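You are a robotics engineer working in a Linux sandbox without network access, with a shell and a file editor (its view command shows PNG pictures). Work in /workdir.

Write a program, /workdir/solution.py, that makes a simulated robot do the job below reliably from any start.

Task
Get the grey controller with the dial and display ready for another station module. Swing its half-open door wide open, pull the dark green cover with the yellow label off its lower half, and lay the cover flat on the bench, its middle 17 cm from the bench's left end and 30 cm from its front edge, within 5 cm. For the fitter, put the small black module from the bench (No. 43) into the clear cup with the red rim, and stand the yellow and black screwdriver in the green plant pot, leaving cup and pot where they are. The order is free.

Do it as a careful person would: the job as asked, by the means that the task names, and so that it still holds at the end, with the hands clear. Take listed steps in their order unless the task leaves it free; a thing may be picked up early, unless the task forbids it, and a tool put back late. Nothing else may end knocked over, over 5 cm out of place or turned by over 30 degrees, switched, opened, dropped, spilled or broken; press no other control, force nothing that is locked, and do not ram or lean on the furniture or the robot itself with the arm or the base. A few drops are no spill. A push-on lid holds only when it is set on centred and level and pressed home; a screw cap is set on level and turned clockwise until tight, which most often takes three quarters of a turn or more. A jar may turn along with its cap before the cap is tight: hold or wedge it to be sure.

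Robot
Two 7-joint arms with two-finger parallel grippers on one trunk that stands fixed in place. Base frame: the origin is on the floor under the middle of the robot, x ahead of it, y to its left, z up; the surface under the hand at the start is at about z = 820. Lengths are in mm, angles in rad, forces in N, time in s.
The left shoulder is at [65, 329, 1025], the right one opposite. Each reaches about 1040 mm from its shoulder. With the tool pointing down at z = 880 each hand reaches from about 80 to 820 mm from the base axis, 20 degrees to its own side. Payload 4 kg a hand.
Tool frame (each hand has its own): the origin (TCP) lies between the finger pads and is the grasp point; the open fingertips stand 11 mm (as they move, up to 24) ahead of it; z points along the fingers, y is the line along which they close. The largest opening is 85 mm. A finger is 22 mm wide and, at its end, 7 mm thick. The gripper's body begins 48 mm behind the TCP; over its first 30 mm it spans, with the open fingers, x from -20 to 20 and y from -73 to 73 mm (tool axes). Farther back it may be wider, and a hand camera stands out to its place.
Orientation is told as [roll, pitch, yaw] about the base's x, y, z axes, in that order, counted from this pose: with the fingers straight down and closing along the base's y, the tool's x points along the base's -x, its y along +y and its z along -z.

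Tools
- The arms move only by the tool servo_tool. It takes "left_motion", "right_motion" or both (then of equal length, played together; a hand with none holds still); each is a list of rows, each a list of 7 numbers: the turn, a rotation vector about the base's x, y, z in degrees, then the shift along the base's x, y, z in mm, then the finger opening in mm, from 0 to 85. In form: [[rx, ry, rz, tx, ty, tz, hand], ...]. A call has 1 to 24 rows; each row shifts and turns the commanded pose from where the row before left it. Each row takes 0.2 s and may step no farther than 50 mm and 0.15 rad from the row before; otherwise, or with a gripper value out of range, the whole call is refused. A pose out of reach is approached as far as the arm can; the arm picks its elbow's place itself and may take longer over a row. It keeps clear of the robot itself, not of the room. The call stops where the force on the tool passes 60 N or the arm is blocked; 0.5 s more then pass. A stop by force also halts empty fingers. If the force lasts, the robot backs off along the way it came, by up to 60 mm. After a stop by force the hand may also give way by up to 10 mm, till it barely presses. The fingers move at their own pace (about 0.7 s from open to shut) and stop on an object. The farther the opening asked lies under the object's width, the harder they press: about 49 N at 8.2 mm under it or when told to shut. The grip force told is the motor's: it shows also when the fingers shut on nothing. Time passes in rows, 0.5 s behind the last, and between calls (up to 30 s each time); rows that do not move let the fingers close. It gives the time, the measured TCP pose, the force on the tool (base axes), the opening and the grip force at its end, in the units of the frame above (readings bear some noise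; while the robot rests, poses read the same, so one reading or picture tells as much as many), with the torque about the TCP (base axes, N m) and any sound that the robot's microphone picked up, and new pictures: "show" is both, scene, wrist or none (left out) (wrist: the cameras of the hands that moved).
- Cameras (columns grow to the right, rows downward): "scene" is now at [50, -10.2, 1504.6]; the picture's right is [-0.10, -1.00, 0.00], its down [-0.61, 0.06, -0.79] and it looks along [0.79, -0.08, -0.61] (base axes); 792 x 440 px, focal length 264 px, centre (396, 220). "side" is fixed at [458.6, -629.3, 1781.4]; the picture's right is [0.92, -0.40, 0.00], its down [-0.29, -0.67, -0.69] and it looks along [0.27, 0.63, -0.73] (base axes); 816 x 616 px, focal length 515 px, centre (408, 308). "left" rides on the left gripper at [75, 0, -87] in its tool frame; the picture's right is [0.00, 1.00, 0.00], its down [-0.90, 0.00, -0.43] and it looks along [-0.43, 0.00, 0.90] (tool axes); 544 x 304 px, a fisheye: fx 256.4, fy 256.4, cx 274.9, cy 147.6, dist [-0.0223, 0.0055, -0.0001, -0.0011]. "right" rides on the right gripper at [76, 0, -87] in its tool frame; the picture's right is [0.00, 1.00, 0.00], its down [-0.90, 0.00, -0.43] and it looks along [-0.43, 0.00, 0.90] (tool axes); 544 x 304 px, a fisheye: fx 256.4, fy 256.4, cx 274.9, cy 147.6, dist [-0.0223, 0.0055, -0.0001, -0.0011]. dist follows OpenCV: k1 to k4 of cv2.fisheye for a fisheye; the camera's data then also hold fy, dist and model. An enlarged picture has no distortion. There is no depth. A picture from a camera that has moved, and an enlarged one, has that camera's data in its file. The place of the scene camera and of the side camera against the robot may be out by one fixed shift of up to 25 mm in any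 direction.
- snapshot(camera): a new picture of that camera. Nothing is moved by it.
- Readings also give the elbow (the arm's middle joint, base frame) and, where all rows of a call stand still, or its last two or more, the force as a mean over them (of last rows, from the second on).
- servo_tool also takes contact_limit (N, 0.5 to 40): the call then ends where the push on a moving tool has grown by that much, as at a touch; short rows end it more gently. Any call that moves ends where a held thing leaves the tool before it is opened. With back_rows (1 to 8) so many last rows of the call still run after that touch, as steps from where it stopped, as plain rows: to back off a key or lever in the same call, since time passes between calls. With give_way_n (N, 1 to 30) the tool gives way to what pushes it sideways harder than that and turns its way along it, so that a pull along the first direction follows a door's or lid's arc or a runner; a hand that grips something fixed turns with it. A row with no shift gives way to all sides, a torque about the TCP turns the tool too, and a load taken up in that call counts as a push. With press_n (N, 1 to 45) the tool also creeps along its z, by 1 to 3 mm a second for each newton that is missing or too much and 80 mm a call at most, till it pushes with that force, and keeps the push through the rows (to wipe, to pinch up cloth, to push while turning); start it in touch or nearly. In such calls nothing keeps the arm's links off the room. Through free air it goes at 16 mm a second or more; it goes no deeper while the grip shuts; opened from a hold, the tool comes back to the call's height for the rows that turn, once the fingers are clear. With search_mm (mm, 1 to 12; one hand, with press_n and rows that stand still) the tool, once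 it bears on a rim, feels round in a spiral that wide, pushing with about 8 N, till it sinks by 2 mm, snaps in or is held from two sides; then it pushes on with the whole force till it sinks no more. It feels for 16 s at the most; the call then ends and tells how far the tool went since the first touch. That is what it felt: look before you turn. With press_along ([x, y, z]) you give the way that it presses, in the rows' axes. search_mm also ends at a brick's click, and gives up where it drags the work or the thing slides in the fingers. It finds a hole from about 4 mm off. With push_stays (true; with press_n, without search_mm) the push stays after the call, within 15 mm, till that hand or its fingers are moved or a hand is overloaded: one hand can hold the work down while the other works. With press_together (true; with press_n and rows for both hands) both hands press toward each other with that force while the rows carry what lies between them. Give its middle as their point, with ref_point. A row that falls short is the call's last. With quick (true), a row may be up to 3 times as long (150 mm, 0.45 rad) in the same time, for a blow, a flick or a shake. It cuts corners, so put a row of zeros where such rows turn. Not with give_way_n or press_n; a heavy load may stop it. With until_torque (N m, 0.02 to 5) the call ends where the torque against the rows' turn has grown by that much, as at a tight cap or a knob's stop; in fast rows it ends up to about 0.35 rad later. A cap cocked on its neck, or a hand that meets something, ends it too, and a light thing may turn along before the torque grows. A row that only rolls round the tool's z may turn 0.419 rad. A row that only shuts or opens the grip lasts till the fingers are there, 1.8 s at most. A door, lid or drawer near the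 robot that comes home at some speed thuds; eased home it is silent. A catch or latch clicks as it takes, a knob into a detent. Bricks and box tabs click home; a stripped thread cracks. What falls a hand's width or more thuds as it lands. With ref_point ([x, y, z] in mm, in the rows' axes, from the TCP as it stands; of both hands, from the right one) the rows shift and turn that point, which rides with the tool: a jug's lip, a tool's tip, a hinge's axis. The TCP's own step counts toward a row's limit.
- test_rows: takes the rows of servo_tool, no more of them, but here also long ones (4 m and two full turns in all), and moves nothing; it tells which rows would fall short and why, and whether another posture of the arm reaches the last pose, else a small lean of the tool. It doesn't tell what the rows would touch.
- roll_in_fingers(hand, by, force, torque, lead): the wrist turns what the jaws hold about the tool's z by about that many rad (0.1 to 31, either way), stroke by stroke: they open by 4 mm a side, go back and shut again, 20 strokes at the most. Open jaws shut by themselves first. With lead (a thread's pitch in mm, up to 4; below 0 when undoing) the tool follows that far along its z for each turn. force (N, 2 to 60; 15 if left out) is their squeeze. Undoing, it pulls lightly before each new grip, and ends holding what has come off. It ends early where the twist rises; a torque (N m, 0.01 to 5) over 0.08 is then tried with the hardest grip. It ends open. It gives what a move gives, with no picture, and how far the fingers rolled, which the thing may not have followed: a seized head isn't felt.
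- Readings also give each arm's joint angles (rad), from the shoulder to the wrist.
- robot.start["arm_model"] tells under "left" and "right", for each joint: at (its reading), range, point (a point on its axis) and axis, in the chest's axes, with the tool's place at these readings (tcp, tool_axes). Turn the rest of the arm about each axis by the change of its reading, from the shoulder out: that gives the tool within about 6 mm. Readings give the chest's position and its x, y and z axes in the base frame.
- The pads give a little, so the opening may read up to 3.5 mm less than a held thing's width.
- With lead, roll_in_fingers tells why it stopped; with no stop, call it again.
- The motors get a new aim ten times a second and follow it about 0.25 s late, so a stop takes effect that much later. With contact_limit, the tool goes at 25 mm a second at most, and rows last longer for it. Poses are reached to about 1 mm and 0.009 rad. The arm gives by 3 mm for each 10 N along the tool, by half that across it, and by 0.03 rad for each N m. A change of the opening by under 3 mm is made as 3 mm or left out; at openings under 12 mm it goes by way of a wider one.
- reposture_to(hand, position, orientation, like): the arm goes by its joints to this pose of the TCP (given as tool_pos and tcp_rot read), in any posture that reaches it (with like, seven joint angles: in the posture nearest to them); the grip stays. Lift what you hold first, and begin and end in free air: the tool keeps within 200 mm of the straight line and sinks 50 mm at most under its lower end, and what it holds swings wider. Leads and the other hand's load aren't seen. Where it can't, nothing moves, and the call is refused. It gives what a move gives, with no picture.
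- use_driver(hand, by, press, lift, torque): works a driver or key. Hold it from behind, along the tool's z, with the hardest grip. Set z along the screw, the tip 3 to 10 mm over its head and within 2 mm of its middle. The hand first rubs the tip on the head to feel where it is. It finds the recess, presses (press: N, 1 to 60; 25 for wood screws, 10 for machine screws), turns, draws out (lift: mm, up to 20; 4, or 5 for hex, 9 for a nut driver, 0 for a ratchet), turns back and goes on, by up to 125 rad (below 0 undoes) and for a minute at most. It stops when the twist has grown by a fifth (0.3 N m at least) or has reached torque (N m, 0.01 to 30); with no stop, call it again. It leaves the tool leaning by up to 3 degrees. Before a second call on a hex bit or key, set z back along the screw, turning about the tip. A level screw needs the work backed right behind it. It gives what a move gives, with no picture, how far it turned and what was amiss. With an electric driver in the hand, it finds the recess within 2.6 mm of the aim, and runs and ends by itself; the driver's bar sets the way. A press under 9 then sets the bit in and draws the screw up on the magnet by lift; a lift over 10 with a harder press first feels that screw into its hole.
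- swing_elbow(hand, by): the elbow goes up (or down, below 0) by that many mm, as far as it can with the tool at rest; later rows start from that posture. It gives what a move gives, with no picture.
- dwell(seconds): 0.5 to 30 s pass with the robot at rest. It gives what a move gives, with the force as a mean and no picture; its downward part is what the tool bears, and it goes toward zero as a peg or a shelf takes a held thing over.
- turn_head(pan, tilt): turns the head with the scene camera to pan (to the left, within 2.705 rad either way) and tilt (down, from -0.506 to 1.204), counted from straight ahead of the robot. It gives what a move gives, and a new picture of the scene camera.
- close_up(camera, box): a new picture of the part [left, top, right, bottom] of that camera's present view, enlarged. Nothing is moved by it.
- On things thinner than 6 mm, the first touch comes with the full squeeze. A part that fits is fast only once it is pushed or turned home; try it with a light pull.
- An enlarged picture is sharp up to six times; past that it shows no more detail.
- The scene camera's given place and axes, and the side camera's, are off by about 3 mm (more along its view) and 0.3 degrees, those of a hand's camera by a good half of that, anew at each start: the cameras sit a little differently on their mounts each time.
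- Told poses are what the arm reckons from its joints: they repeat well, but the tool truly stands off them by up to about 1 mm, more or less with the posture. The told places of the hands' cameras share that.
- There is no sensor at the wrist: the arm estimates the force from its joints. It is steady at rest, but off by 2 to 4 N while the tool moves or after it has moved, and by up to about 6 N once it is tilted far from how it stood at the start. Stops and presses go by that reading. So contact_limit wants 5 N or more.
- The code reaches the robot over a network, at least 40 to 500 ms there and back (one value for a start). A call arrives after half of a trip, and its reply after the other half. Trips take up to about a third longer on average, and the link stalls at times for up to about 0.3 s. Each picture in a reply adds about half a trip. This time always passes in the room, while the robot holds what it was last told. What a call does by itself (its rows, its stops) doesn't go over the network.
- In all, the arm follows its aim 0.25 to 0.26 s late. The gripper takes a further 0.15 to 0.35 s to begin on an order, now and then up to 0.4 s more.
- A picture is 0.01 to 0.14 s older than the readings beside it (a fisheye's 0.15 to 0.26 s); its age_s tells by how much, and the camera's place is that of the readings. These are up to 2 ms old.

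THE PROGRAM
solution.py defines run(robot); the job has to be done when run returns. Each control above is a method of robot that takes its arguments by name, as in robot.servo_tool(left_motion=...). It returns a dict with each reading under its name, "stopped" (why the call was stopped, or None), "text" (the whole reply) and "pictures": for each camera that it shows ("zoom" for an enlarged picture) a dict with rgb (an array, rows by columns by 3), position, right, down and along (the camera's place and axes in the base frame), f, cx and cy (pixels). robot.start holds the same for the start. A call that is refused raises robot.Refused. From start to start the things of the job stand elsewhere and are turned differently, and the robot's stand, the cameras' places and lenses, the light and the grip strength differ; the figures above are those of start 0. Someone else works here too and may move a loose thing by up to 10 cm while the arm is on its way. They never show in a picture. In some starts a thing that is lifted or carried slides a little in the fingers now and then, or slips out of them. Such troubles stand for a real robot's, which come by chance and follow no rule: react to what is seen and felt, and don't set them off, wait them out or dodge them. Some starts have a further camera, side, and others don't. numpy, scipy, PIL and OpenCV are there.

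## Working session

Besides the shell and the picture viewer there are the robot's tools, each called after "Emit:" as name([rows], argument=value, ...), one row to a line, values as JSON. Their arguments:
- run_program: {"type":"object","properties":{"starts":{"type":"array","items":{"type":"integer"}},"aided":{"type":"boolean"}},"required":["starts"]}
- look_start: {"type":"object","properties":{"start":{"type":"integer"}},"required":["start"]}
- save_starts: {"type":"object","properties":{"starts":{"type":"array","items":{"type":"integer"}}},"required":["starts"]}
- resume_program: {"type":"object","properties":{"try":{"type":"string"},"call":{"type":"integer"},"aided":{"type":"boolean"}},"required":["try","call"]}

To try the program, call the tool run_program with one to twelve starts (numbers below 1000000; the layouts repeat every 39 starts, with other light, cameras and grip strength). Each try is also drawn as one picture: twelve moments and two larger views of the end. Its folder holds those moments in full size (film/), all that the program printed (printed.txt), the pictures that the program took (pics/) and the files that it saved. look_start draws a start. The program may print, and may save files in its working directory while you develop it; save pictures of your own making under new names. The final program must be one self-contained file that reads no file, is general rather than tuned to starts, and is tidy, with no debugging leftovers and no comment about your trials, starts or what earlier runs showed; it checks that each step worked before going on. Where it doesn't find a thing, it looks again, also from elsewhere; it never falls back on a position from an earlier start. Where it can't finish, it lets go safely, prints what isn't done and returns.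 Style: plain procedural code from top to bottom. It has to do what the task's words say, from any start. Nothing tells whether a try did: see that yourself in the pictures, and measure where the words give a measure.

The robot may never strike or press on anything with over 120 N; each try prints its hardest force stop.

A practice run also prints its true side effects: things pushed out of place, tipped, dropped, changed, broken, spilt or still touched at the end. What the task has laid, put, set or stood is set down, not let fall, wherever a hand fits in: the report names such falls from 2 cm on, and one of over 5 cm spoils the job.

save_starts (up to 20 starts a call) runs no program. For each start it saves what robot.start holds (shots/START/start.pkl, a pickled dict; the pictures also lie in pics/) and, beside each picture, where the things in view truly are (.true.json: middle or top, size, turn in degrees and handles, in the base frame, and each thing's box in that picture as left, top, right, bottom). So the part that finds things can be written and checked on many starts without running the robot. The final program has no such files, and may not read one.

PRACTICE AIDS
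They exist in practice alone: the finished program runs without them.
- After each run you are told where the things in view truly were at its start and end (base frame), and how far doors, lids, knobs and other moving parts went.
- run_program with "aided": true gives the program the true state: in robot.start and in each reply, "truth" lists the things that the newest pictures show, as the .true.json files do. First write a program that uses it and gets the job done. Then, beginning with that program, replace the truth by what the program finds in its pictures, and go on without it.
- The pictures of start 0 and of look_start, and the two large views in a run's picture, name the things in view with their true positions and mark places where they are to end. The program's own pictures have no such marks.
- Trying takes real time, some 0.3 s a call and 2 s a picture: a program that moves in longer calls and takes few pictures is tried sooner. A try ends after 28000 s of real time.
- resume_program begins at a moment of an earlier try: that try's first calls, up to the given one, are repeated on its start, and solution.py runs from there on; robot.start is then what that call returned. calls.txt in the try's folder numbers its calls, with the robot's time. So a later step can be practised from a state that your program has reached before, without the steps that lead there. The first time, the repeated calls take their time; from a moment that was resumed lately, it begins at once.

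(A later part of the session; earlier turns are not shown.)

View /workdir/pics/m199.png

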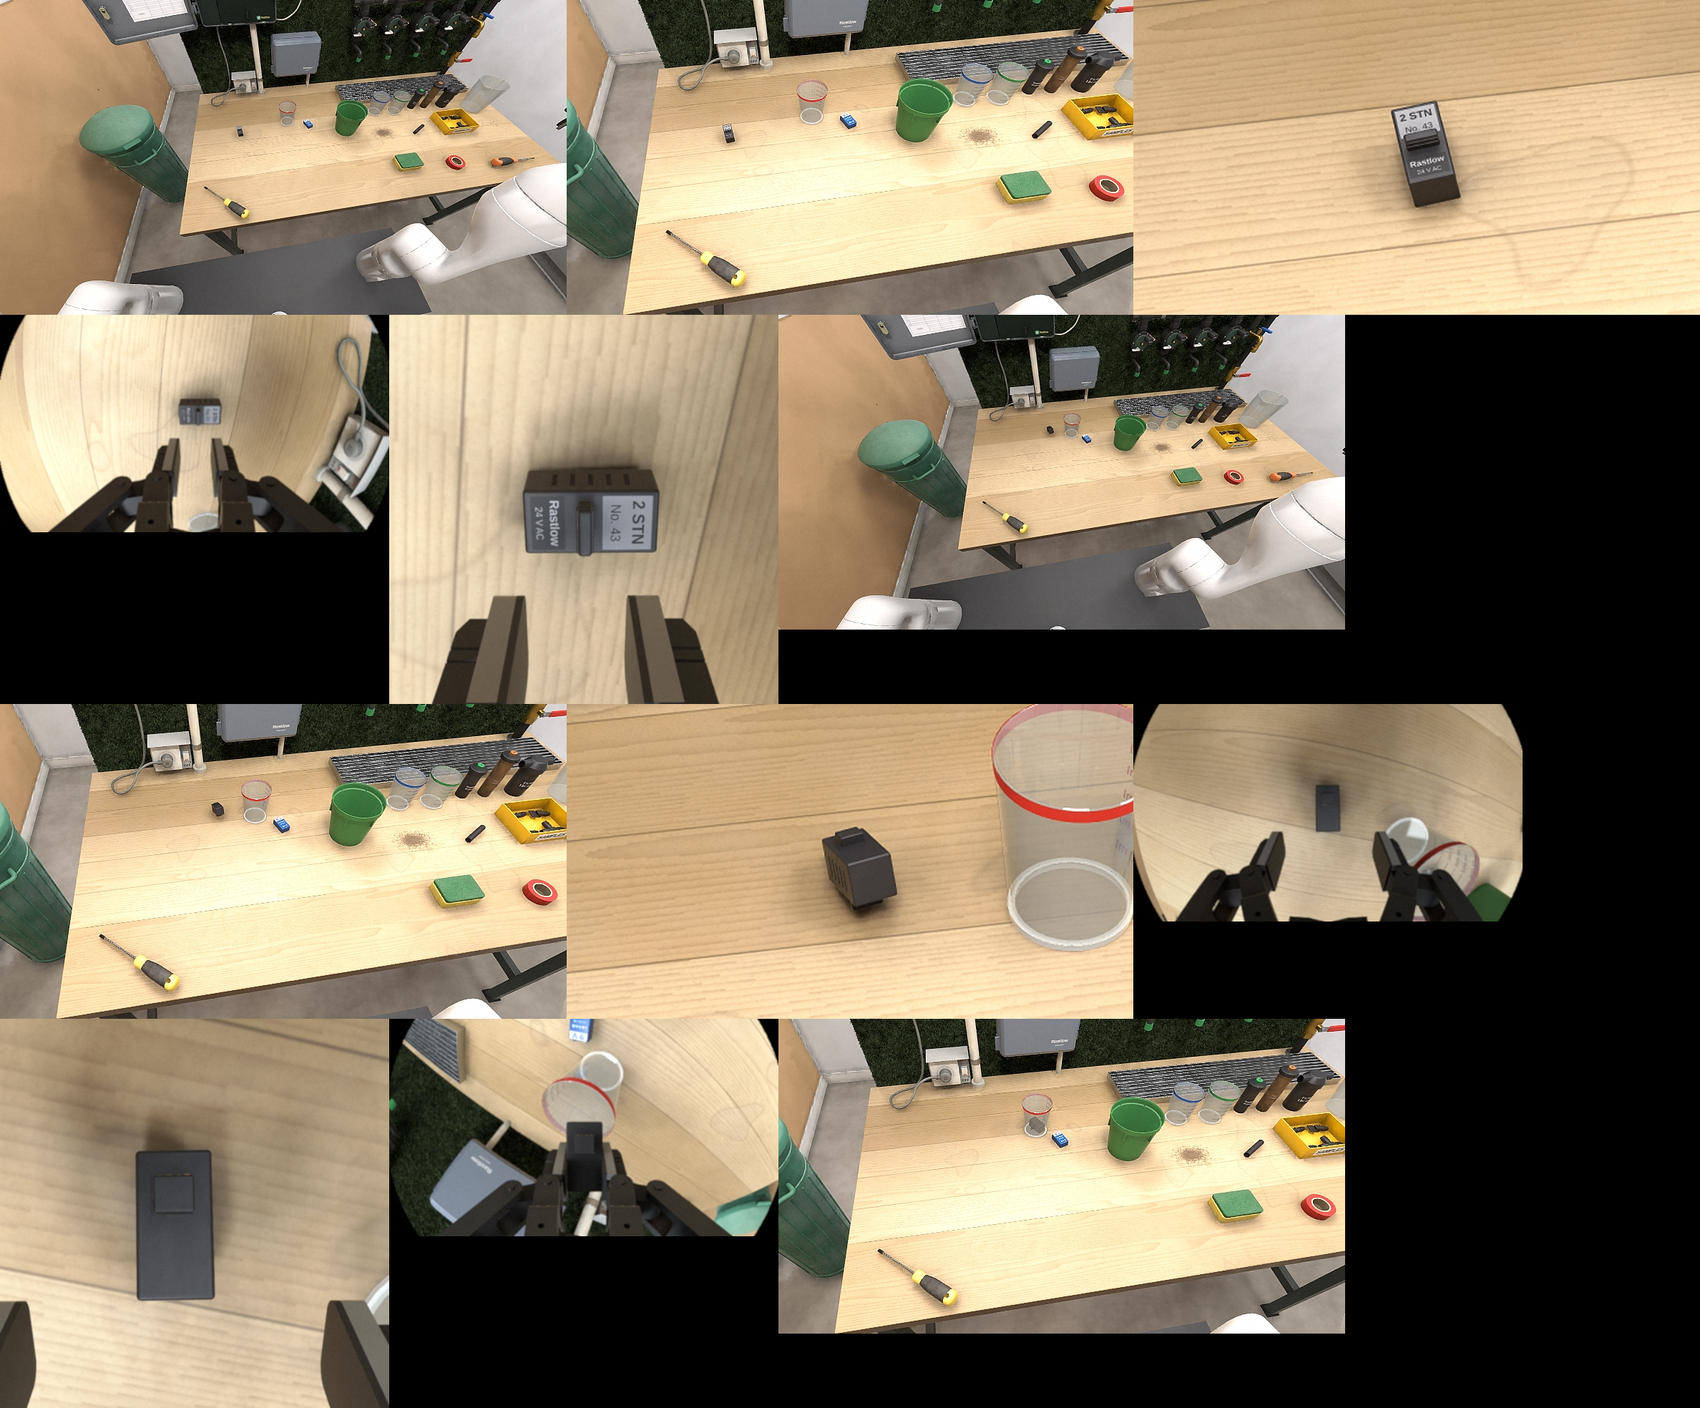

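```bash
cd /workdir && cat dev/dat.py && sed -n 520,1351p solution.py
```

```text
import pickle,sys,numpy as np
from PIL import Image
sys.path.insert(0,'/workdir')
import glob
for f in sorted(glob.glob('/workdir/src/*.py')): exec(compile(open(f).read(),f,'exec'))
np.set_printoptions(precision=1,suppress=True,linewidth=200)
D={s:pickle.load(open(f'/workdir/runs/008_start{s}/data.pkl','rb')) for s in (9,18,31)}
def onplane(p,uv,P,n):
    d=sight_line(p,uv); return p['position']+d*((P-p['position'])@n)/(d@n)
VERB=[1]
def note(*a):
    if VERB[0]: print('      .',*a)
def tview(p,h=400):
    t=tints(p); o=np.zeros(p['rgb'].shape,'f4')
    o+=t['warm'][...,None]*[90,70,50]; o+=t['dark'][...,None]*[0,0,255]; o+=t['green'][...,None]*[0,200,0]; o+=t['yellow'][...,None]*[200,200,0]; o+=t['red'][...,None]*[200,0,0]
    im=np.hstack([p['rgb'],o.clip(0,255).astype('u1')]); return cv2.resize(im,(im.shape[1]*h//im.shape[0],h),interpolation=cv2.INTER_AREA)
def sheet(ims,name,W=1800):
    rows=[];row=[];w=0
    for im in ims:
        if row and w+im.shape[1]>W: rows.append(row);row=[];w=0
        row.append(im);w+=im.shape[1]
    rows.append(row); rows=[np.hstack(r) for r in rows]; W=max(r.shape[1] for r in rows)
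    Image.fromarray(np.vstack([np.pad(r,((0,0),(0,W-r.shape[1]),(0,0))) for r in rows])).save(f'/workdir/pics/{name}.png')
def overlay(p,pose,parts,h=300,m=15):
    pts=[project(p,placed(x,pose)) for x in parts]; al=np.vstack(pts); lo=al.min(0)-m; hi=al.max(0)+m; k=h/(hi-lo)[1]
    if k*(hi-lo)[0]>700: k=700/(hi-lo)[0]
    im=cv2.warpAffine(p['rgb'],np.array([[k,0,-k*lo[0]],[0,k,-k*lo[1]]]),(int(k*(hi-lo)[0]),h),flags=cv2.INTER_CUBIC)
    for q in pts: cv2.polylines(im,[(cv2.convexHull(((q-lo)*k).astype('f4'))*16).astype('i4')],True,(255,0,0),1,cv2.LINE_AA,4)
    return im
import json,os
def pics(run):
    o={}
    for f in sorted(glob.glob(f'/workdir/runs/{run}/pics/*.png')):
        j=f[:-4]+'.json'; p=json.load(open(j)) if os.path.exists(j) else {}
        p={k:np.array(v) if isinstance(v,list) else v for k,v in p.items()}; p['rgb']=np.array(Image.open(f).convert('RGB')); o[os.path.basename(f)[:-4]]=p
    return o
def thumbs(run,a=0,b=999,h=170,name='v1'):
    ims=[]
    for k,p in pics(run).items():
        if a<=int(k[:3])<=b:
            im=cv2.resize(p['rgb'],(p['rgb'].shape[1]*h//p['rgb'].shape[0],h),interpolation=cv2.INTER_AREA); cv2.putText(im,k,(3,14),0,.5,(255,0,0),1); ims.append(im)
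    sheet(ims,name,1600)
def pk(run,pat): return [pickle.load(open(f,'rb')) for f in sorted(glob.glob(f'/workdir/runs/{run}/{pat}*.pkl'))]
DP=[DRIVER_GRIP,DRIVER_CAP,DRIVER_NECK,DRIVER_SHAFT]
def true_sd(t):
    d=heading(t['yaw'])*np.cos(np.radians(t['tilt']))-UP*np.sin(np.radians(t['tilt'])) if t.get('tilt') else heading(t['yaw'])
    return np.array(t['centre'])-59*d, axes_from(d,UP)
class _R: pass
def replay(run,G):
    """pictures of a final-build run, colour corrected; G=(x,y) cover goal"""
    P=pics(run); r=_R(); r.start={'pictures':{c:P['000_'+c] for c in ('scene','left','right')}}; state.update({'robot':r,'head shift':np.zeros(3)}); gains.clear()
    things['bench']=(np.array([G[0]-300,G[1]+170,820.]),np.eye(3)); learn_colour_casts(level_grid(work_area(), BENCH_Z)[20::5, :-30:5]); cam='scene'
    for k in P:
        if k[4:]!='zoom': cam=k[4:]
        P[k]=corrected(P[k],cam)
    return P
    best = optimize.minimize(misfit, first, method="Nelder-Mead", options=options).x
    totals, areas = shares(best).T
    return pose_of(best), totals.sum(), totals / areas


# ---------------------------------------------------------------- the things

# The cover, from the middle of its face: x to the right, y up, z out of the face.
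COVER = block([-106, -52.5, -3], [106, 52.5, 0])
COVER_LABEL = block([-14, 30.8, 0], [86, 46.2, 0])
COVER_LOGO = block([36.7, -45, 0], [49.3, -32.4, 0])
COVER_FIN = np.array([0, -24.5, 0])
DOOR_HINGE = np.array([-190, 0, 4])
# The module, from its middle: x toward its label's end, z up through its ridge.
MODULE = block([-22, -11, -13], [22, 11, 9.5])
MODULE_LABEL = block([4.5, -8.5, 9.5], [18, 8.5, 9.5])
MODULE_RIDGE = np.array([-2.2, 0, 9.5])
# The screwdriver, from the middle of its black grip: z toward its tip.
DRIVER_GRIP = rings((-33, 16), (8, 16), (33, 12))
DRIVER_CAP = rings((-49, 10), (-44, 15), (-34, 16))
DRIVER_NECK = rings((34, 12), (50, 13), (55, 10))
DRIVER_SHAFT = rings((58, 3), (166, 3))
DRIVER_TIP = 166.0
POT = rings((0, 46), (104, 62), (120, 65))
CUP_HEIGHT, CUP_RADIUS = 95.0, 40.0
SHAPES = {"cup": rings((0, 31), (CUP_HEIGHT, CUP_RADIUS)), "pot": POT, "module": MODULE,
          "cover": np.linspace(COVER[[1, 3, 7, 5]], COVER[[3, 7, 5, 1]], 8, endpoint=False).reshape(-1, 3),
          "screwdriver": rings((-45, 16), (0, 16), (55, 13), (110, 3), (DRIVER_TIP, 3))[::5]}


def around(place, reach):
    return place[:2] - reach, place[:2] + reach


def find_bench(picture):
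    """The pose of the bench top's front left corner, x along its left end, or None."""
    light, places = from_above(picture, "light", ([100, -600], [800, 700]), BENCH_Z)
    rise_ahead, rise_left = np.gradient(cv2.GaussianBlur(light, (0, 0), 2))
    edges = [(places[step > 0.02], step[step > 0.02].clip(0, 0.06)) for step in (rise_ahead, -rise_left)]
    fits = []
    for axes in turn(UP, np.arange(-20, 20, 0.2)):
        votes = [np.convolve(np.bincount((spots @ across + 1000.5).astype(int), steps, 3000), np.hanning(9), "same")
                 for (spots, steps), across in zip(edges, axes.T)]
        fits.append((np.max(votes, 1), (axes @ [*(np.argmax(votes, 1) - 1000), BENCH_Z], axes)))
    strengths, corner = max(fits, key=lambda fit: fit[0].sum())
    return corner if strengths.min() > 30 else None


def find_free_spots(picture, window):
    """Places on the bench with a hand's length of bare wood all round."""
    bare, places = from_above(picture, "bare", window, BENCH_Z)
    margin = ndimage.distance_transform_edt(np.pad(tidied(bare > 0.5, 5, 1), 1))[1:-1, 1:-1]
    return places[::40, ::40][margin[::40, ::40] > 120]


def cover_marks(picture):
    """The pixels of the yellow patches in a picture, and those of the teal ones."""
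    red, green, blue = cv2.split(cv2.GaussianBlur(picture["rgb"].astype(np.float32), (0, 0), 0.7))
    marks = []
    for strength in (np.minimum(red, green) - 1.3 * blue, np.minimum(green, blue) - 1.3 * red):
        peak = cv2.dilate(strength, np.ones((11, 11)))
        mask = tidied((strength > peak / 2) & (peak > 22), 5, 1)
        marks.append([np.column_stack(patch[::-1]) for patch in patches(mask, 30)[:25]])
    return marks


def outline_measures(pixels):
    """An outline's centre, and its half length along columns and rows if it lies about level."""
    moments = cv2.moments(cv2.convexHull(pixels.astype(np.float32)))
    column, row, wide, skew = (moments[key] / (moments["m00"] + 1e-6) for key in ("m10", "m01", "mu20", "mu11"))
    return np.array([column, row, np.sqrt(3 * wide), skew * np.sqrt(3 / (wide + 1e-6))])


def guess_covers(picture, axes):
    """Rough poses of an upright cover with these axes: one for each yellow strip on a dark ground."""
    guesses = []
    for pixels in cover_marks(picture)[0]:
        column, row, half_length, _ = outline_measures(pixels)
        sight = sight_line(picture, (column, row))
        label = COVER_LABEL - COVER_LABEL.mean(0)
        at_a_metre = outline_measures(project(picture, placed(label, (picture["position"] + 1000 * sight, axes))))
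        distance = 1000 * at_a_metre[2] / (half_length + 0.5)
        pose = (picture["position"] + distance * sight - axes @ COVER_LABEL.mean(0), axes)
        ground = cv2.getRectSubPix(picture["rgb"], (5, 5), project(picture, pose[0]).tolist())
        if 500 < distance < 1500 and np.ptp(pixels[:, 1]) < 0.7 * half_length and ground.mean() < 90:
            guesses.append(pose)
    return guesses


def find_cover(picture, guess):
    """The cover's pose near a guess, from its label and logo in a close-up, or None."""
    def pose_of(values):
        return guess[0] + values[:3], guess[1] @ Rotation.from_rotvec(values[3:], degrees=True).as_matrix()

    def misfit(values, seen):
        pose = pose_of(values)
        label, logo = (outline_measures(project(picture, placed(mark, pose))) for mark in (COVER_LABEL, COVER_LOGO))
        return np.r_[(np.r_[label, logo[:2]] - seen) * 50 / seen[2], values[3:]]

    labels, logos = cover_marks(picture)
    fits = [optimize.least_squares(misfit, np.ones(6), diff_step=0.01, max_nfev=30,
                                   args=[np.r_[outline_measures(label) + [0, 0, 0.5, 0], outline_measures(logo)[:2]]])
            for label in labels[:4] for logo in logos[:4]]
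    fits = [fit for fit in fits if fit.cost < 4 and np.linalg.norm(fit.x[:3]) < 150]
    return pose_of(min(fits, key=lambda fit: fit.cost).x) if fits else None


def find_laid_cover(picture, window):
    """The pose of the cover if it lies on the bench with its label up, or None."""
    dark, places = from_above(picture, "dark", window, BENCH_Z + 3)
    yellow = from_above(picture, "yellow", window, BENCH_Z + 3)[0]
    for patch in patches(tidied(dark > 0.5, 23, 61), 14000):
        middle, length, width, yaw = footprint(places[patch])
        for axes in turn(UP, [yaw, yaw + 180]):
            spots = placed(np.linspace([0, 38.5, 0], [80, 38.5, 0], 30), (middle, axes)) - places[0, 0]
            labelled = ndimage.map_coordinates(cv2.dilate(yellow, np.ones((9, 9))), spots.T[:2], order=1).mean() > 0.6
            if labelled and 185 < length < 250 and 80 < width < 140:
                tint = tints(picture)
                parts = [(COVER, 2 * (tint["dark"] + tint["yellow"]) - 1), (COVER_LABEL, 6 * tint["yellow"] - 3)]
                return fit_outline(picture, parts, lambda v: (middle + [v[0], v[1], 0], turn(UP, v[2]) @ axes),
                                   [[0, 0, 0]], [3, 3, 2])[0]
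    return None


def door_pose(mount, angle):
    """The door's pose at the height of the cover's middle: x from the hinge outward, y to its outside."""
    yaw = bearing(mount[1][:, 0]) - angle
    return placed(DOOR_HINGE, mount), np.column_stack([heading(yaw), heading(yaw - 90), -UP])


def find_door(picture, mount):
    """How many degrees the door is open, from the white sheet inside it, or None."""
    light = np.log(cv2.GaussianBlur(picture["rgb"].min(2).astype(np.float32), (0, 0), 0.7) + 10)

    def border(margin):
        near, far, top, bottom = 25.5 - margin, 208 + margin, -130.5 - margin, 10 + margin
        corners = np.array([[near, 15, top], [far, 15, top], [far, 15, bottom], [near, 15, bottom]])
        return np.linspace(corners, np.roll(corners, 1, 0), 20).reshape(-1, 3)

    def contrast(angle):
        bands = np.array([border(margin) for margin in (-1, -3, -5, -7, 1, 3, 5, 7)])
        values = sampled(picture, light, placed(bands, door_pose(mount, angle)))
        return np.clip(values[:4] - values[4:], -0.4, 0.4).mean()

    angle = max(np.arange(30, 171, 0.5), key=contrast)
    return angle if contrast(angle) > 0.15 else None


def find_cup(picture, window):
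    """The pose of the foot of the cup with the red rim, or None."""
    red, places = from_above(picture, "red", window, BENCH_Z + CUP_HEIGHT - 3)
    off_rim = np.hypot(*np.mgrid[-52:53, -52:53]) - (CUP_RADIUS - 0.7)
    rim, beside = np.exp(-(off_rim / 1.8) ** 2), np.exp(-((np.abs(off_rim) - 9) / 2) ** 2)
    match = cv2.filter2D(red, -1, rim / rim.sum() - beside / beside.sum(), borderType=cv2.BORDER_CONSTANT)
    best = np.unravel_index(match.argmax(), match.shape)
    return (np.array([*places[best][:2], BENCH_Z]), np.eye(3)) if match[best] > 0.2 else None


def find_pot(picture, window):
    """The pose of the green pot's foot, or None."""
    green, places = from_above(picture, "green", window, BENCH_Z + 70)
    tint = tints(picture)
    weights = tint["green"] - tint["warm"] * (1 - tint["yellow"])
    for patch in patches(tidied(green > 0.5, 9, 15), 6000)[:3]:
        pose, _, means = fit_outline(picture, [(POT, weights)], lambda v: (np.array([*v, BENCH_Z]), np.eye(3)),
                                     [places[patch].mean(0)[:2]], [10, 10])
        if means[0] > 0.45:
            return pose
    return None


def find_screwdriver(picture, window, pot=None):
    """The screwdriver's pose, lying on the bench or leaning on the pot's rim, or None."""
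    def lying(values):
        return np.array([*values[:2], BENCH_Z + 15.5]), axes_from(heading(values[2]), UP)

    def standing(values):
        axes = leaning(values[0], np.clip(values[1], 8, 45))
        at_rim = pot[0] + [*np.clip(values[2:], -6, 6), 118] - 61 * heading(values[0]) + 13 * axes[:, 0]
        return backed((at_rim, axes), DRIVER_TIP + (at_rim[2] - BENCH_Z - 2) / axes[2, 2])

    tint = tints(picture)
    bright = np.maximum(tint["yellow"], 0.9 * tint["glare"])
    black = 0.2 + (0.1 + 0.7 * tint["dark"] - 1.3 * np.maximum(tint["warm"], tint["green"])) * (1 - bright)
    yellow = 2 * bright - 1 + tint["dark"]
    shaft_width = 3 + int(12 * picture["f"] / (picture["position"][2] - BENCH_Z))
    thin = 3.0 * tidied(tint["bare"], shaft_width, 1) - 4 * tint["bare"]
    parts = [(DRIVER_GRIP, black), (DRIVER_CAP, yellow), (DRIVER_NECK, yellow), (DRIVER_SHAFT, thin)]
    seen, places = from_above(picture, "yellow", window, BENCH_Z + 15.5)
    fits = []
    for patch in patches(tidied(seen > 0.5, 7, 5), 120):
        middle, length, _, _ = footprint(places[patch])
        for to_grip in (41, -45) if length < 60 else ():
            guesses = [[*(middle + to_grip * heading(way))[:2], way] for way in range(0, 360, 3)]
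            fits.append(fit_outline(picture, parts, lying, guesses, [4, 4, 3]))
    fits.sort(key=lambda fit: -fit[2].sum())
    if pot is not None:
        guesses = [[way, lean, 0, 0] for way in range(0, 360, 10) for lean in (15, 25, 38)]
        fit = fit_outline(picture, parts[:3], standing, guesses, [6, 4, 2, 2])
        fits.insert(sum(other[1] > 1.5 * fit[1] for other in fits), fit)
    for pose, _, means in fits:
        ends = [share_of(picture, "yellow", placed(part, pose)) for part in (DRIVER_CAP, DRIVER_NECK)]
        if means[0] > 0.22 and means.sum() > 0 and sum(ends) > 0.35:
            return pose
    return None


def guess_modules(picture, window):
    """The places of dark patches of about the module's size."""
    dark, places = from_above(picture, "dark", window, BENCH_Z + 14)
    prints = [footprint(places[patch]) for patch in patches(tidied(dark > 0.5, 5, 11), 350)]
    return [middle for middle, length, width, _ in prints if length < 90 and width < 65]


def find_module(picture, guess):
    """The module's pose near a place, on its foot or tumbled, and how well that fits, up to 1."""
    tint = tints(picture)
    body = 0.2 + 0.8 * tint["dark"] - 1.2 * np.maximum(tint["warm"], tint["green"]) * (1 - tint["dark"])
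    label = 1 - 1.5 * tint["dark"] - 2 * tint["warm"]
    fits = []
    for height, tipped, parts in ((22, turn([0, 1, 0], 90), [(MODULE, body)]),
                                  (11, turn([1, 0, 0], 90), [(MODULE, body)]),
< truncated lines 279-558 >
...osts and endings that lay a thing down as it lay before, where both hands reach it."""
    place, axes = things[name]
    middle = (SHAPES[name].min(0) + SHAPES[name].max(0)) / 2
    for spot in sorted(state["free spots"], key=lambda spot: np.hypot(spot[0] - 430, spot[1]))[:12:2]:
        for yaw in range(-135, 181, 45):
            turned = turn(UP, yaw) @ axes
            laid = np.array([*(spot - turned @ middle)[:2], place[2]]), turned
            yield np.hypot(spot[0] - 430, spot[1]) / 30 + abs(yaw) / 45, downward(compose(laid, grasp))


def approach(name, holds, endings, refind, touching=(), watched=None):
    """Brings an open hand before a thing and looks again, such that it can go on to one of the endings
    or else to where the other hand can take over. Gives the hand, the grasp and the lift, or None."""
    def options(endings):
        for cost, hold, opening, lift in holds(things[name]):
            gap, grasp = finger_room(name, hold, opening), relative(things[name], hold)
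            cost += 3 * max(12 - gap, 0) + 15 * any(apart(hold, other) < 50 for other in doubtful)
            for more, ending in endings(grasp) if gap > 0 else ():
                way = carry_route(name, grasp, lift[-1], ending[0])
                yield cost + more, [backed(hold, 110), hold, *lift, *way, *ending], hold, opening, lift

    touching = [name, *touching]
    there = reach(options(endings), touching, watched)
    if there is None and things[name][0][2] < BENCH_Z + 40:
        there = reach(options(lambda grasp: onto_free_spot(name, grasp)), [name])
    if there is None:
        return None
    (_, _, hold, opening, lift), hand = there
    for _ in range(3):
        grip(hand, opening)
        if not choose([(0, [backed(hold, 60), hold])], touching, hand) or not move(hand, [backed(hold, 60)], 20):
            break
        before, seen = hold, refind(hand, things[name])
        nearest = seen and min(holds(seen), key=lambda option: apart(option[1], before))
        if nearest and apart(nearest[1], before) < 60:
            remember(name, seen)
            _, hold, opening, _ = nearest
        elif not any(np.linalg.norm(hold[0] - other[0]) < 25 for other in doubtful):
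            doubtful.append(hold)  # the head is believed only if it sees the thing here once more
            break
        if apart(hold, before) < 11 and opening == state[hand]:
            return hand, relative(things[name], hold), lift
    move(hand, [backed(tool_pose(hand), 70)], 20)
    return None


def from_under_rims(name):
    """The level shift that takes a lying thing out from under the rims of cup and pot."""
    shift = np.zeros(3)
    for middle, _, _, radius in (room[vessel] for vessel in ("cup", "pot") if vessel in room):
        nearest = min((placed(SHAPES[name], things[name]) - middle) * [1, 1, 0], key=np.linalg.norm)
        shift += max(radius + 10 - np.linalg.norm(nearest), 0) * unit(nearest)
    return shift


def pick_up(name, hand, grasp, widths):
    """Takes a thing just off the bench. Tells whether the hand has it."""
    opening, hold = state[hand], compose(things[name], grasp)
    if move(hand, [backed(hold, 35)], 15) and ease_to(hand, hold, 35) < 5 and widths[0] < grip(hand, 0) < widths[1]:
        del room[name]
        if move(hand, [(hold[0] + 35 * UP + from_under_rims(name), hold[1])], 12) and holding(hand):
            return True
    let_go(hand, opening, [backed(hold, 130)])
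    return False


def set_down(hand):
    """Lowers whatever a shut hand holds until it touches, and opens the hand."""
    place, axes = tool_pose(hand)
    if holding(hand):
        move(hand, [(np.array([*place[:2], BENCH_Z]), axes)], 4, contact_limit=8)
        let_go(hand, reading(hand, "width") + 20, downward(tool_pose(hand))[2:])
    elif state[hand] == 0:
        grip(hand, 30)


def put_aside(name, hand, grasp):
    """Sets a thing that is still in the hand on a free spot, or else back where it was."""
    back = downward(compose(things[name], grasp))
    if holding(hand) and not deliver(name, hand, grasp, [*onto_free_spot(name, grasp), (20, back)]) and holding(hand):
        move(hand, carry_route(name, grasp, tool_pose(hand), back[0]) + back[:1], 20)
    set_down(hand)


def is_in(name, vessel, radius):
    """Whether a thing and its vessel were found, the thing's middle near the vessel's axis."""
    return bool(things[name] and things[vessel]) and np.linalg.norm((room[name][0] - things[vessel][0])[:2]) < radius


# ---------------------------------------------------------------- the door

def door_is_open():
    park()
    mount = things["mount"]
    state["door angle"] = angle = (
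        state["door angle"] or find_door(head_close_up(placed(DOOR_HINGE + [-60, 50, 60], mount), 170), mount)
        or first_found(find_door(picture, mount) for _, picture in controller_views(mount)))
    if angle is not None:
        remember_fixtures(angle)
    park()
    return angle is not None and angle > 150


def door_sweeps(first_angle):
    """Yields costs and routes on which shut fingertips push the door from inside, above its latch."""
    for roll, tilt, first, last in itertools.product((45, 90), (75, 90, 105), (10, 20, 30), (10, 30)):
        sweep = []
        for angle in np.linspace(first_angle, 161, 12):
            axes = leaning(bench_yaw() + np.interp(angle, [70, 160], [first, last]), tilt) @ turn(UP, roll)
            sweep.append(backed((placed([255, 12, -105], door_pose(things["mount"], angle)), axes), TIPS))
        cost = (abs(tilt - 90) + last - first + 30) / 10 + (90 - roll) / 15
        yield cost, [backed(sweep[0], 110), *sweep, backed(sweep[-1], 100)]


def open_door():
    there = state["door angle"] and reach(door_sweeps(state["door angle"] - 17), ["door"])
    if there:
        (_, route), hand = there
        grip(hand, 0)
        state["door angle"] = None
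        if move(hand, route[1:-1], 12):
            remember_fixtures(160)
        move(hand, [backed(tool_pose(hand), 100)], 20)


# ---------------------------------------------------------------- the module

def module_is_in_cup():
    survey("module")
    return is_in("module", "cup", 30)


def module_holds(pose):
    """Yields costs, holds, openings and lifts: best by the ridge if that is on top, else low on the body."""
    _, across, ridge = pose[1].T
    low = np.array([*pose[0][:2], BENCH_Z + 8])
    ways = [(cost, low, UP, edge, 64) for cost, edge in zip((100, 120, 120), pose[1].T) if abs(edge[2]) < 0.5]
    if ridge[2] > 0.9:
        ways.append((0, placed(MODULE_RIDGE + [0, 0, 1.5], pose), ridge, across, 22))
    for (cost, spot, top, edge, opening), side, tilt in itertools.product(ways, (1, -1), range(-30, 31, 10)):
        hold = backed((spot, axes_from(-top, side * edge) @ turn([0, 1, 0], tilt)), TIPS + 0.16 * abs(tilt))
        yield cost + tilt ** 2 / 15, hold, opening, [raised(hold, 35)]


def into_cup(grasp):
    """Yields costs and endings that take shut fingers as deep into the cup as they fit."""
    mouth = things["cup"][0] + CUP_HEIGHT * UP
    outward = heading(bearing(mouth))
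    for yaw, tilt in itertools.product(range(-180, 180, 30), (0, 7, 14)):
        tilted = turn(np.cross(outward, UP), tilt)
        axes = tilted @ leaning(yaw, 0)
        inside = mouth + (18 - 0.2 * tilt) * axes[:, 2] - 0.4 * tilt * outward, axes
        yield tilt ** 2 / 15, [backed((mouth, tilted @ axes), 85), backed(inside, 80), inside]


def refind_module(hand, pose):
    seen, fit = find_module(enlarge(hand, look(hand), placed(2.5 * MODULE, pose)), pose[0])
    return seen if fit > 0.25 else None


def put_module_in_cup():
    start = approach("module", module_holds, into_cup, refind_module, ["cup"])
    if not start:
        return
    hand, grasp, _ = start
    if pick_up("module", hand, grasp, (2, 8) if state[hand] < 30 else (15, 50)):
        ending = deliver_to("cup", find_cup, "module", hand, grasp, into_cup, ["cup"])
        if ending and move(hand, ending[1:2], 15):
            width = reading(hand, "width")
            if ease_to(hand, backed(ending[2], 0.65 * width), 80, limit=6) < 15:  # spread fingers wedge sooner
                let_go(hand, max(12, width + 6), [])
            move(hand, ending[1::-1], 12)
        put_aside("module", hand, grasp)


# ---------------------------------------------------------------- the screwdriver

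def screwdriver_is_in_pot():
    survey("screwdriver")
    return is_in("screwdriver", "pot", 65) and things["screwdriver"][1][2, 2] < -0.7


def screwdriver_holds(pose):
    """Yields costs, holds, openings and lifts: by the handle or, to get it out of a tight place, by the shaft."""
    for along, side, tilt in itertools.product((0, 80, 115, 145), (1, -1), range(-30, 31, 15)):
        clear_of_bench = (14 - 11 * abs(np.sin(np.radians(tilt)))) / np.cos(np.radians(tilt))
        axes = leaning(bearing(pose[1][:, 2]), tilt, side)
        hold = backed((placed([0, 0, along], pose), axes), TIPS - clear_of_bench + (3 if along else 0))
        yield along / 5 + abs(tilt - 5) / 8, hold, 36 if along else 62, [raised(hold, 35)]


def by_handle(grasp):
    return grasp[0][2] < 40


def into_pot(grasp):
    """Yields costs and endings that set the tip on the pot's floor, the handle leaning toward its rim."""
    for way, roll in itertools.product(range(0, 360, 30), (0, 90, 180, 270)):
        axes = leaning(way, 22) @ turn(UP, roll)
        tip = things["pot"][0] + 4 * heading(way) + 2 * UP
        inside = compose(backed((tip, axes), DRIVER_TIP), grasp)
        fingers = inside[1][:, 2]
        if by_handle(grasp) and fingers[0] > -0.6 and fingers[2] < 0.2:
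            away = backed(inside, 75)
            yield 2 * (roll % 180 > 0) + 1 - fingers[0], [raised(inside, 145), inside, away, raised(away, 80)]


def refind_screwdriver(hand, pose):
    return find_screwdriver(look(hand), around(pose[0], 100))


def stand_screwdriver_in_pot():
    start = approach("screwdriver", screwdriver_holds, into_pot, refind_screwdriver, watched=things["pot"][0] + 60 * UP)
    if not start:
        return
    hand, grasp, _ = start
    if pick_up("screwdriver", hand, grasp, (25, 40) if by_handle(grasp) else (2, 9)):
        ending = deliver_to("pot", find_pot, "screwdriver", hand, grasp, into_pot)
        if ending:
            if ease_to(hand, raised(ending[1], -8), 55, limit=6) < 35:
                let_go(hand, 70, ending[2:])
            else:
                move(hand, ending[:1], 15)
        put_aside("screwdriver", hand, grasp)


# ---------------------------------------------------------------- the cover

def cover_goal():
    return on_bench(300, 170, 3), turn(UP, bench_yaw() - 90)


def cover_is_laid():
    park()
    mount = things["mount"]
    if find_cover(head_close_up(mount[0], 100), mount) is not None:
        survey()
        remember("cover", mount)
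        return False
    survey("cover")
    allowed = 40 if state.get("cover set down") else 20
    return bool(things["cover"]) and np.linalg.norm(things["cover"][0] - cover_goal()[0]) < allowed


def cover_holds(pose):
    """Yields costs, holds, openings and lifts for taking the cover by its fin and bringing it level."""
    fin, axes = placed(COVER_FIN, pose), axes_from(-pose[1][:, 2], pose[1][:, 1])
    if pose[1][2, 2] < 0.5:
        hold = backed((fin, axes), TIPS + 1.5)
        at_goal = compose(cover_goal(), relative(pose, hold))
        for height in (230, 200):
            yield (230 - height) / 5, hold, 30, [backed(hold, 50), raised(at_goal, height)]
    else:
        for roll, tilt in itertools.product((0, 180), (0, 20, -20, 35, -35)):
            hold = backed((fin, axes @ turn(UP, roll) @ turn([0, 1, 0], tilt)), TIPS + 1.5 + 0.2 * abs(tilt))
            yield roll / 30 + abs(tilt) / 5, hold, 40, [raised(hold, 35)]


def onto_goal(grasp):
    """Yields costs and endings that lay the cover at its goal, a little aside if that is clearer of things."""
    place, axes = cover_goal()
    for shift, yaw in itertools.product([np.zeros(3), *rings((0, 14), (0, 28))[::5]], range(-180, 180, 15)):
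        laid = place + shift, turn(UP, yaw) @ axes
        edge = placed(SHAPES["cover"], laid)
        gap = min((distances.min() for _, distances in neighbours("cover", edge)), default=np.inf)
        if gap > 0:
            askew = min(abs(yaw), 200 - abs(yaw))
            yield askew / 15 + np.linalg.norm(shift) / 2 + 2 * max(20 - gap, 0), downward(compose(laid, grasp))


def refind_cover(hand, pose):
    return find_cover(enlarge(hand, look(hand), placed(COVER * [0.8, 1.3, 1] + [30, 0, 0], pose)), pose)


def lay_cover():
    start = approach("cover", cover_holds, onto_goal, refind_cover, ["board"])
    if not start:
        return
    hand, grasp, lift = start
    hold, outward = compose(things["cover"], grasp), things["cover"][1][:, 2]
    if move(hand, [backed(hold, 30)], 15) and ease_to(hand, backed(hold, -8), 40, limit=6) < 16:
        move(hand, [backed(tool_pose(hand), 1.5)], 5)
        hold = tool_pose(hand)
        if 2 < grip(hand, 0) < 9 and move(hand, [(hold[0] + 25 * outward, hold[1])], 5) and holding(hand):
            del room["cover"]
            things["cover"] = cover_goal()
            ending = move(hand, lift, 45) and deliver("cover", hand, grasp, onto_goal(grasp))
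            if ending:
                ease_to(hand, raised(ending[1], -2), 50, limit=20)
                state["cover set down"] = holding(hand)
                let_go(hand, 30, ending[2:])
            put_aside("cover", hand, grasp)
            return
    let_go(hand, 30, [backed(hold, 110)])


# ---------------------------------------------------------------- the job

STEPS = {
    "swing the door wide open": (door_is_open, open_door),
    "put the module into the cup": (module_is_in_cup, put_module_in_cup, "module", "cup"),
    "stand the screwdriver in the pot": (screwdriver_is_in_pot, stand_screwdriver_in_pot, "screwdriver", "pot"),
    "lay the cover on the bench": (cover_is_laid, lay_cover, "cover"),
}


def see_to(is_done, attempt, *needed):
    """Attempts a step until it is seen to be done, while the things needed can be found. Tells whether it is."""
    for _ in range(4):
        if is_done():
            return True
        if not all(things[name] for name in needed):
            return False
        attempt()
    return is_done()


def run(robot):
    state.update({"robot": robot, "readings": dict(robot.start), "head shift": np.zeros(3)}, left=85.0, right=85.0)
    done = dict.fromkeys(STEPS, False)
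    try:
        if get_bearings():
            survey()
            for step in 2 * list(STEPS):  # the second round checks that later steps undid nothing
                done[step] = see_to(*STEPS[step])
    except robot.Refused as refusal:
        print("The robot refused a call:", refusal)
        for hand in HANDS:
            set_down(hand)
    undone = [step for step in STEPS if not done[step]]
    print("Not done: " + "; ".join(undone) if undone else "All done.")
```

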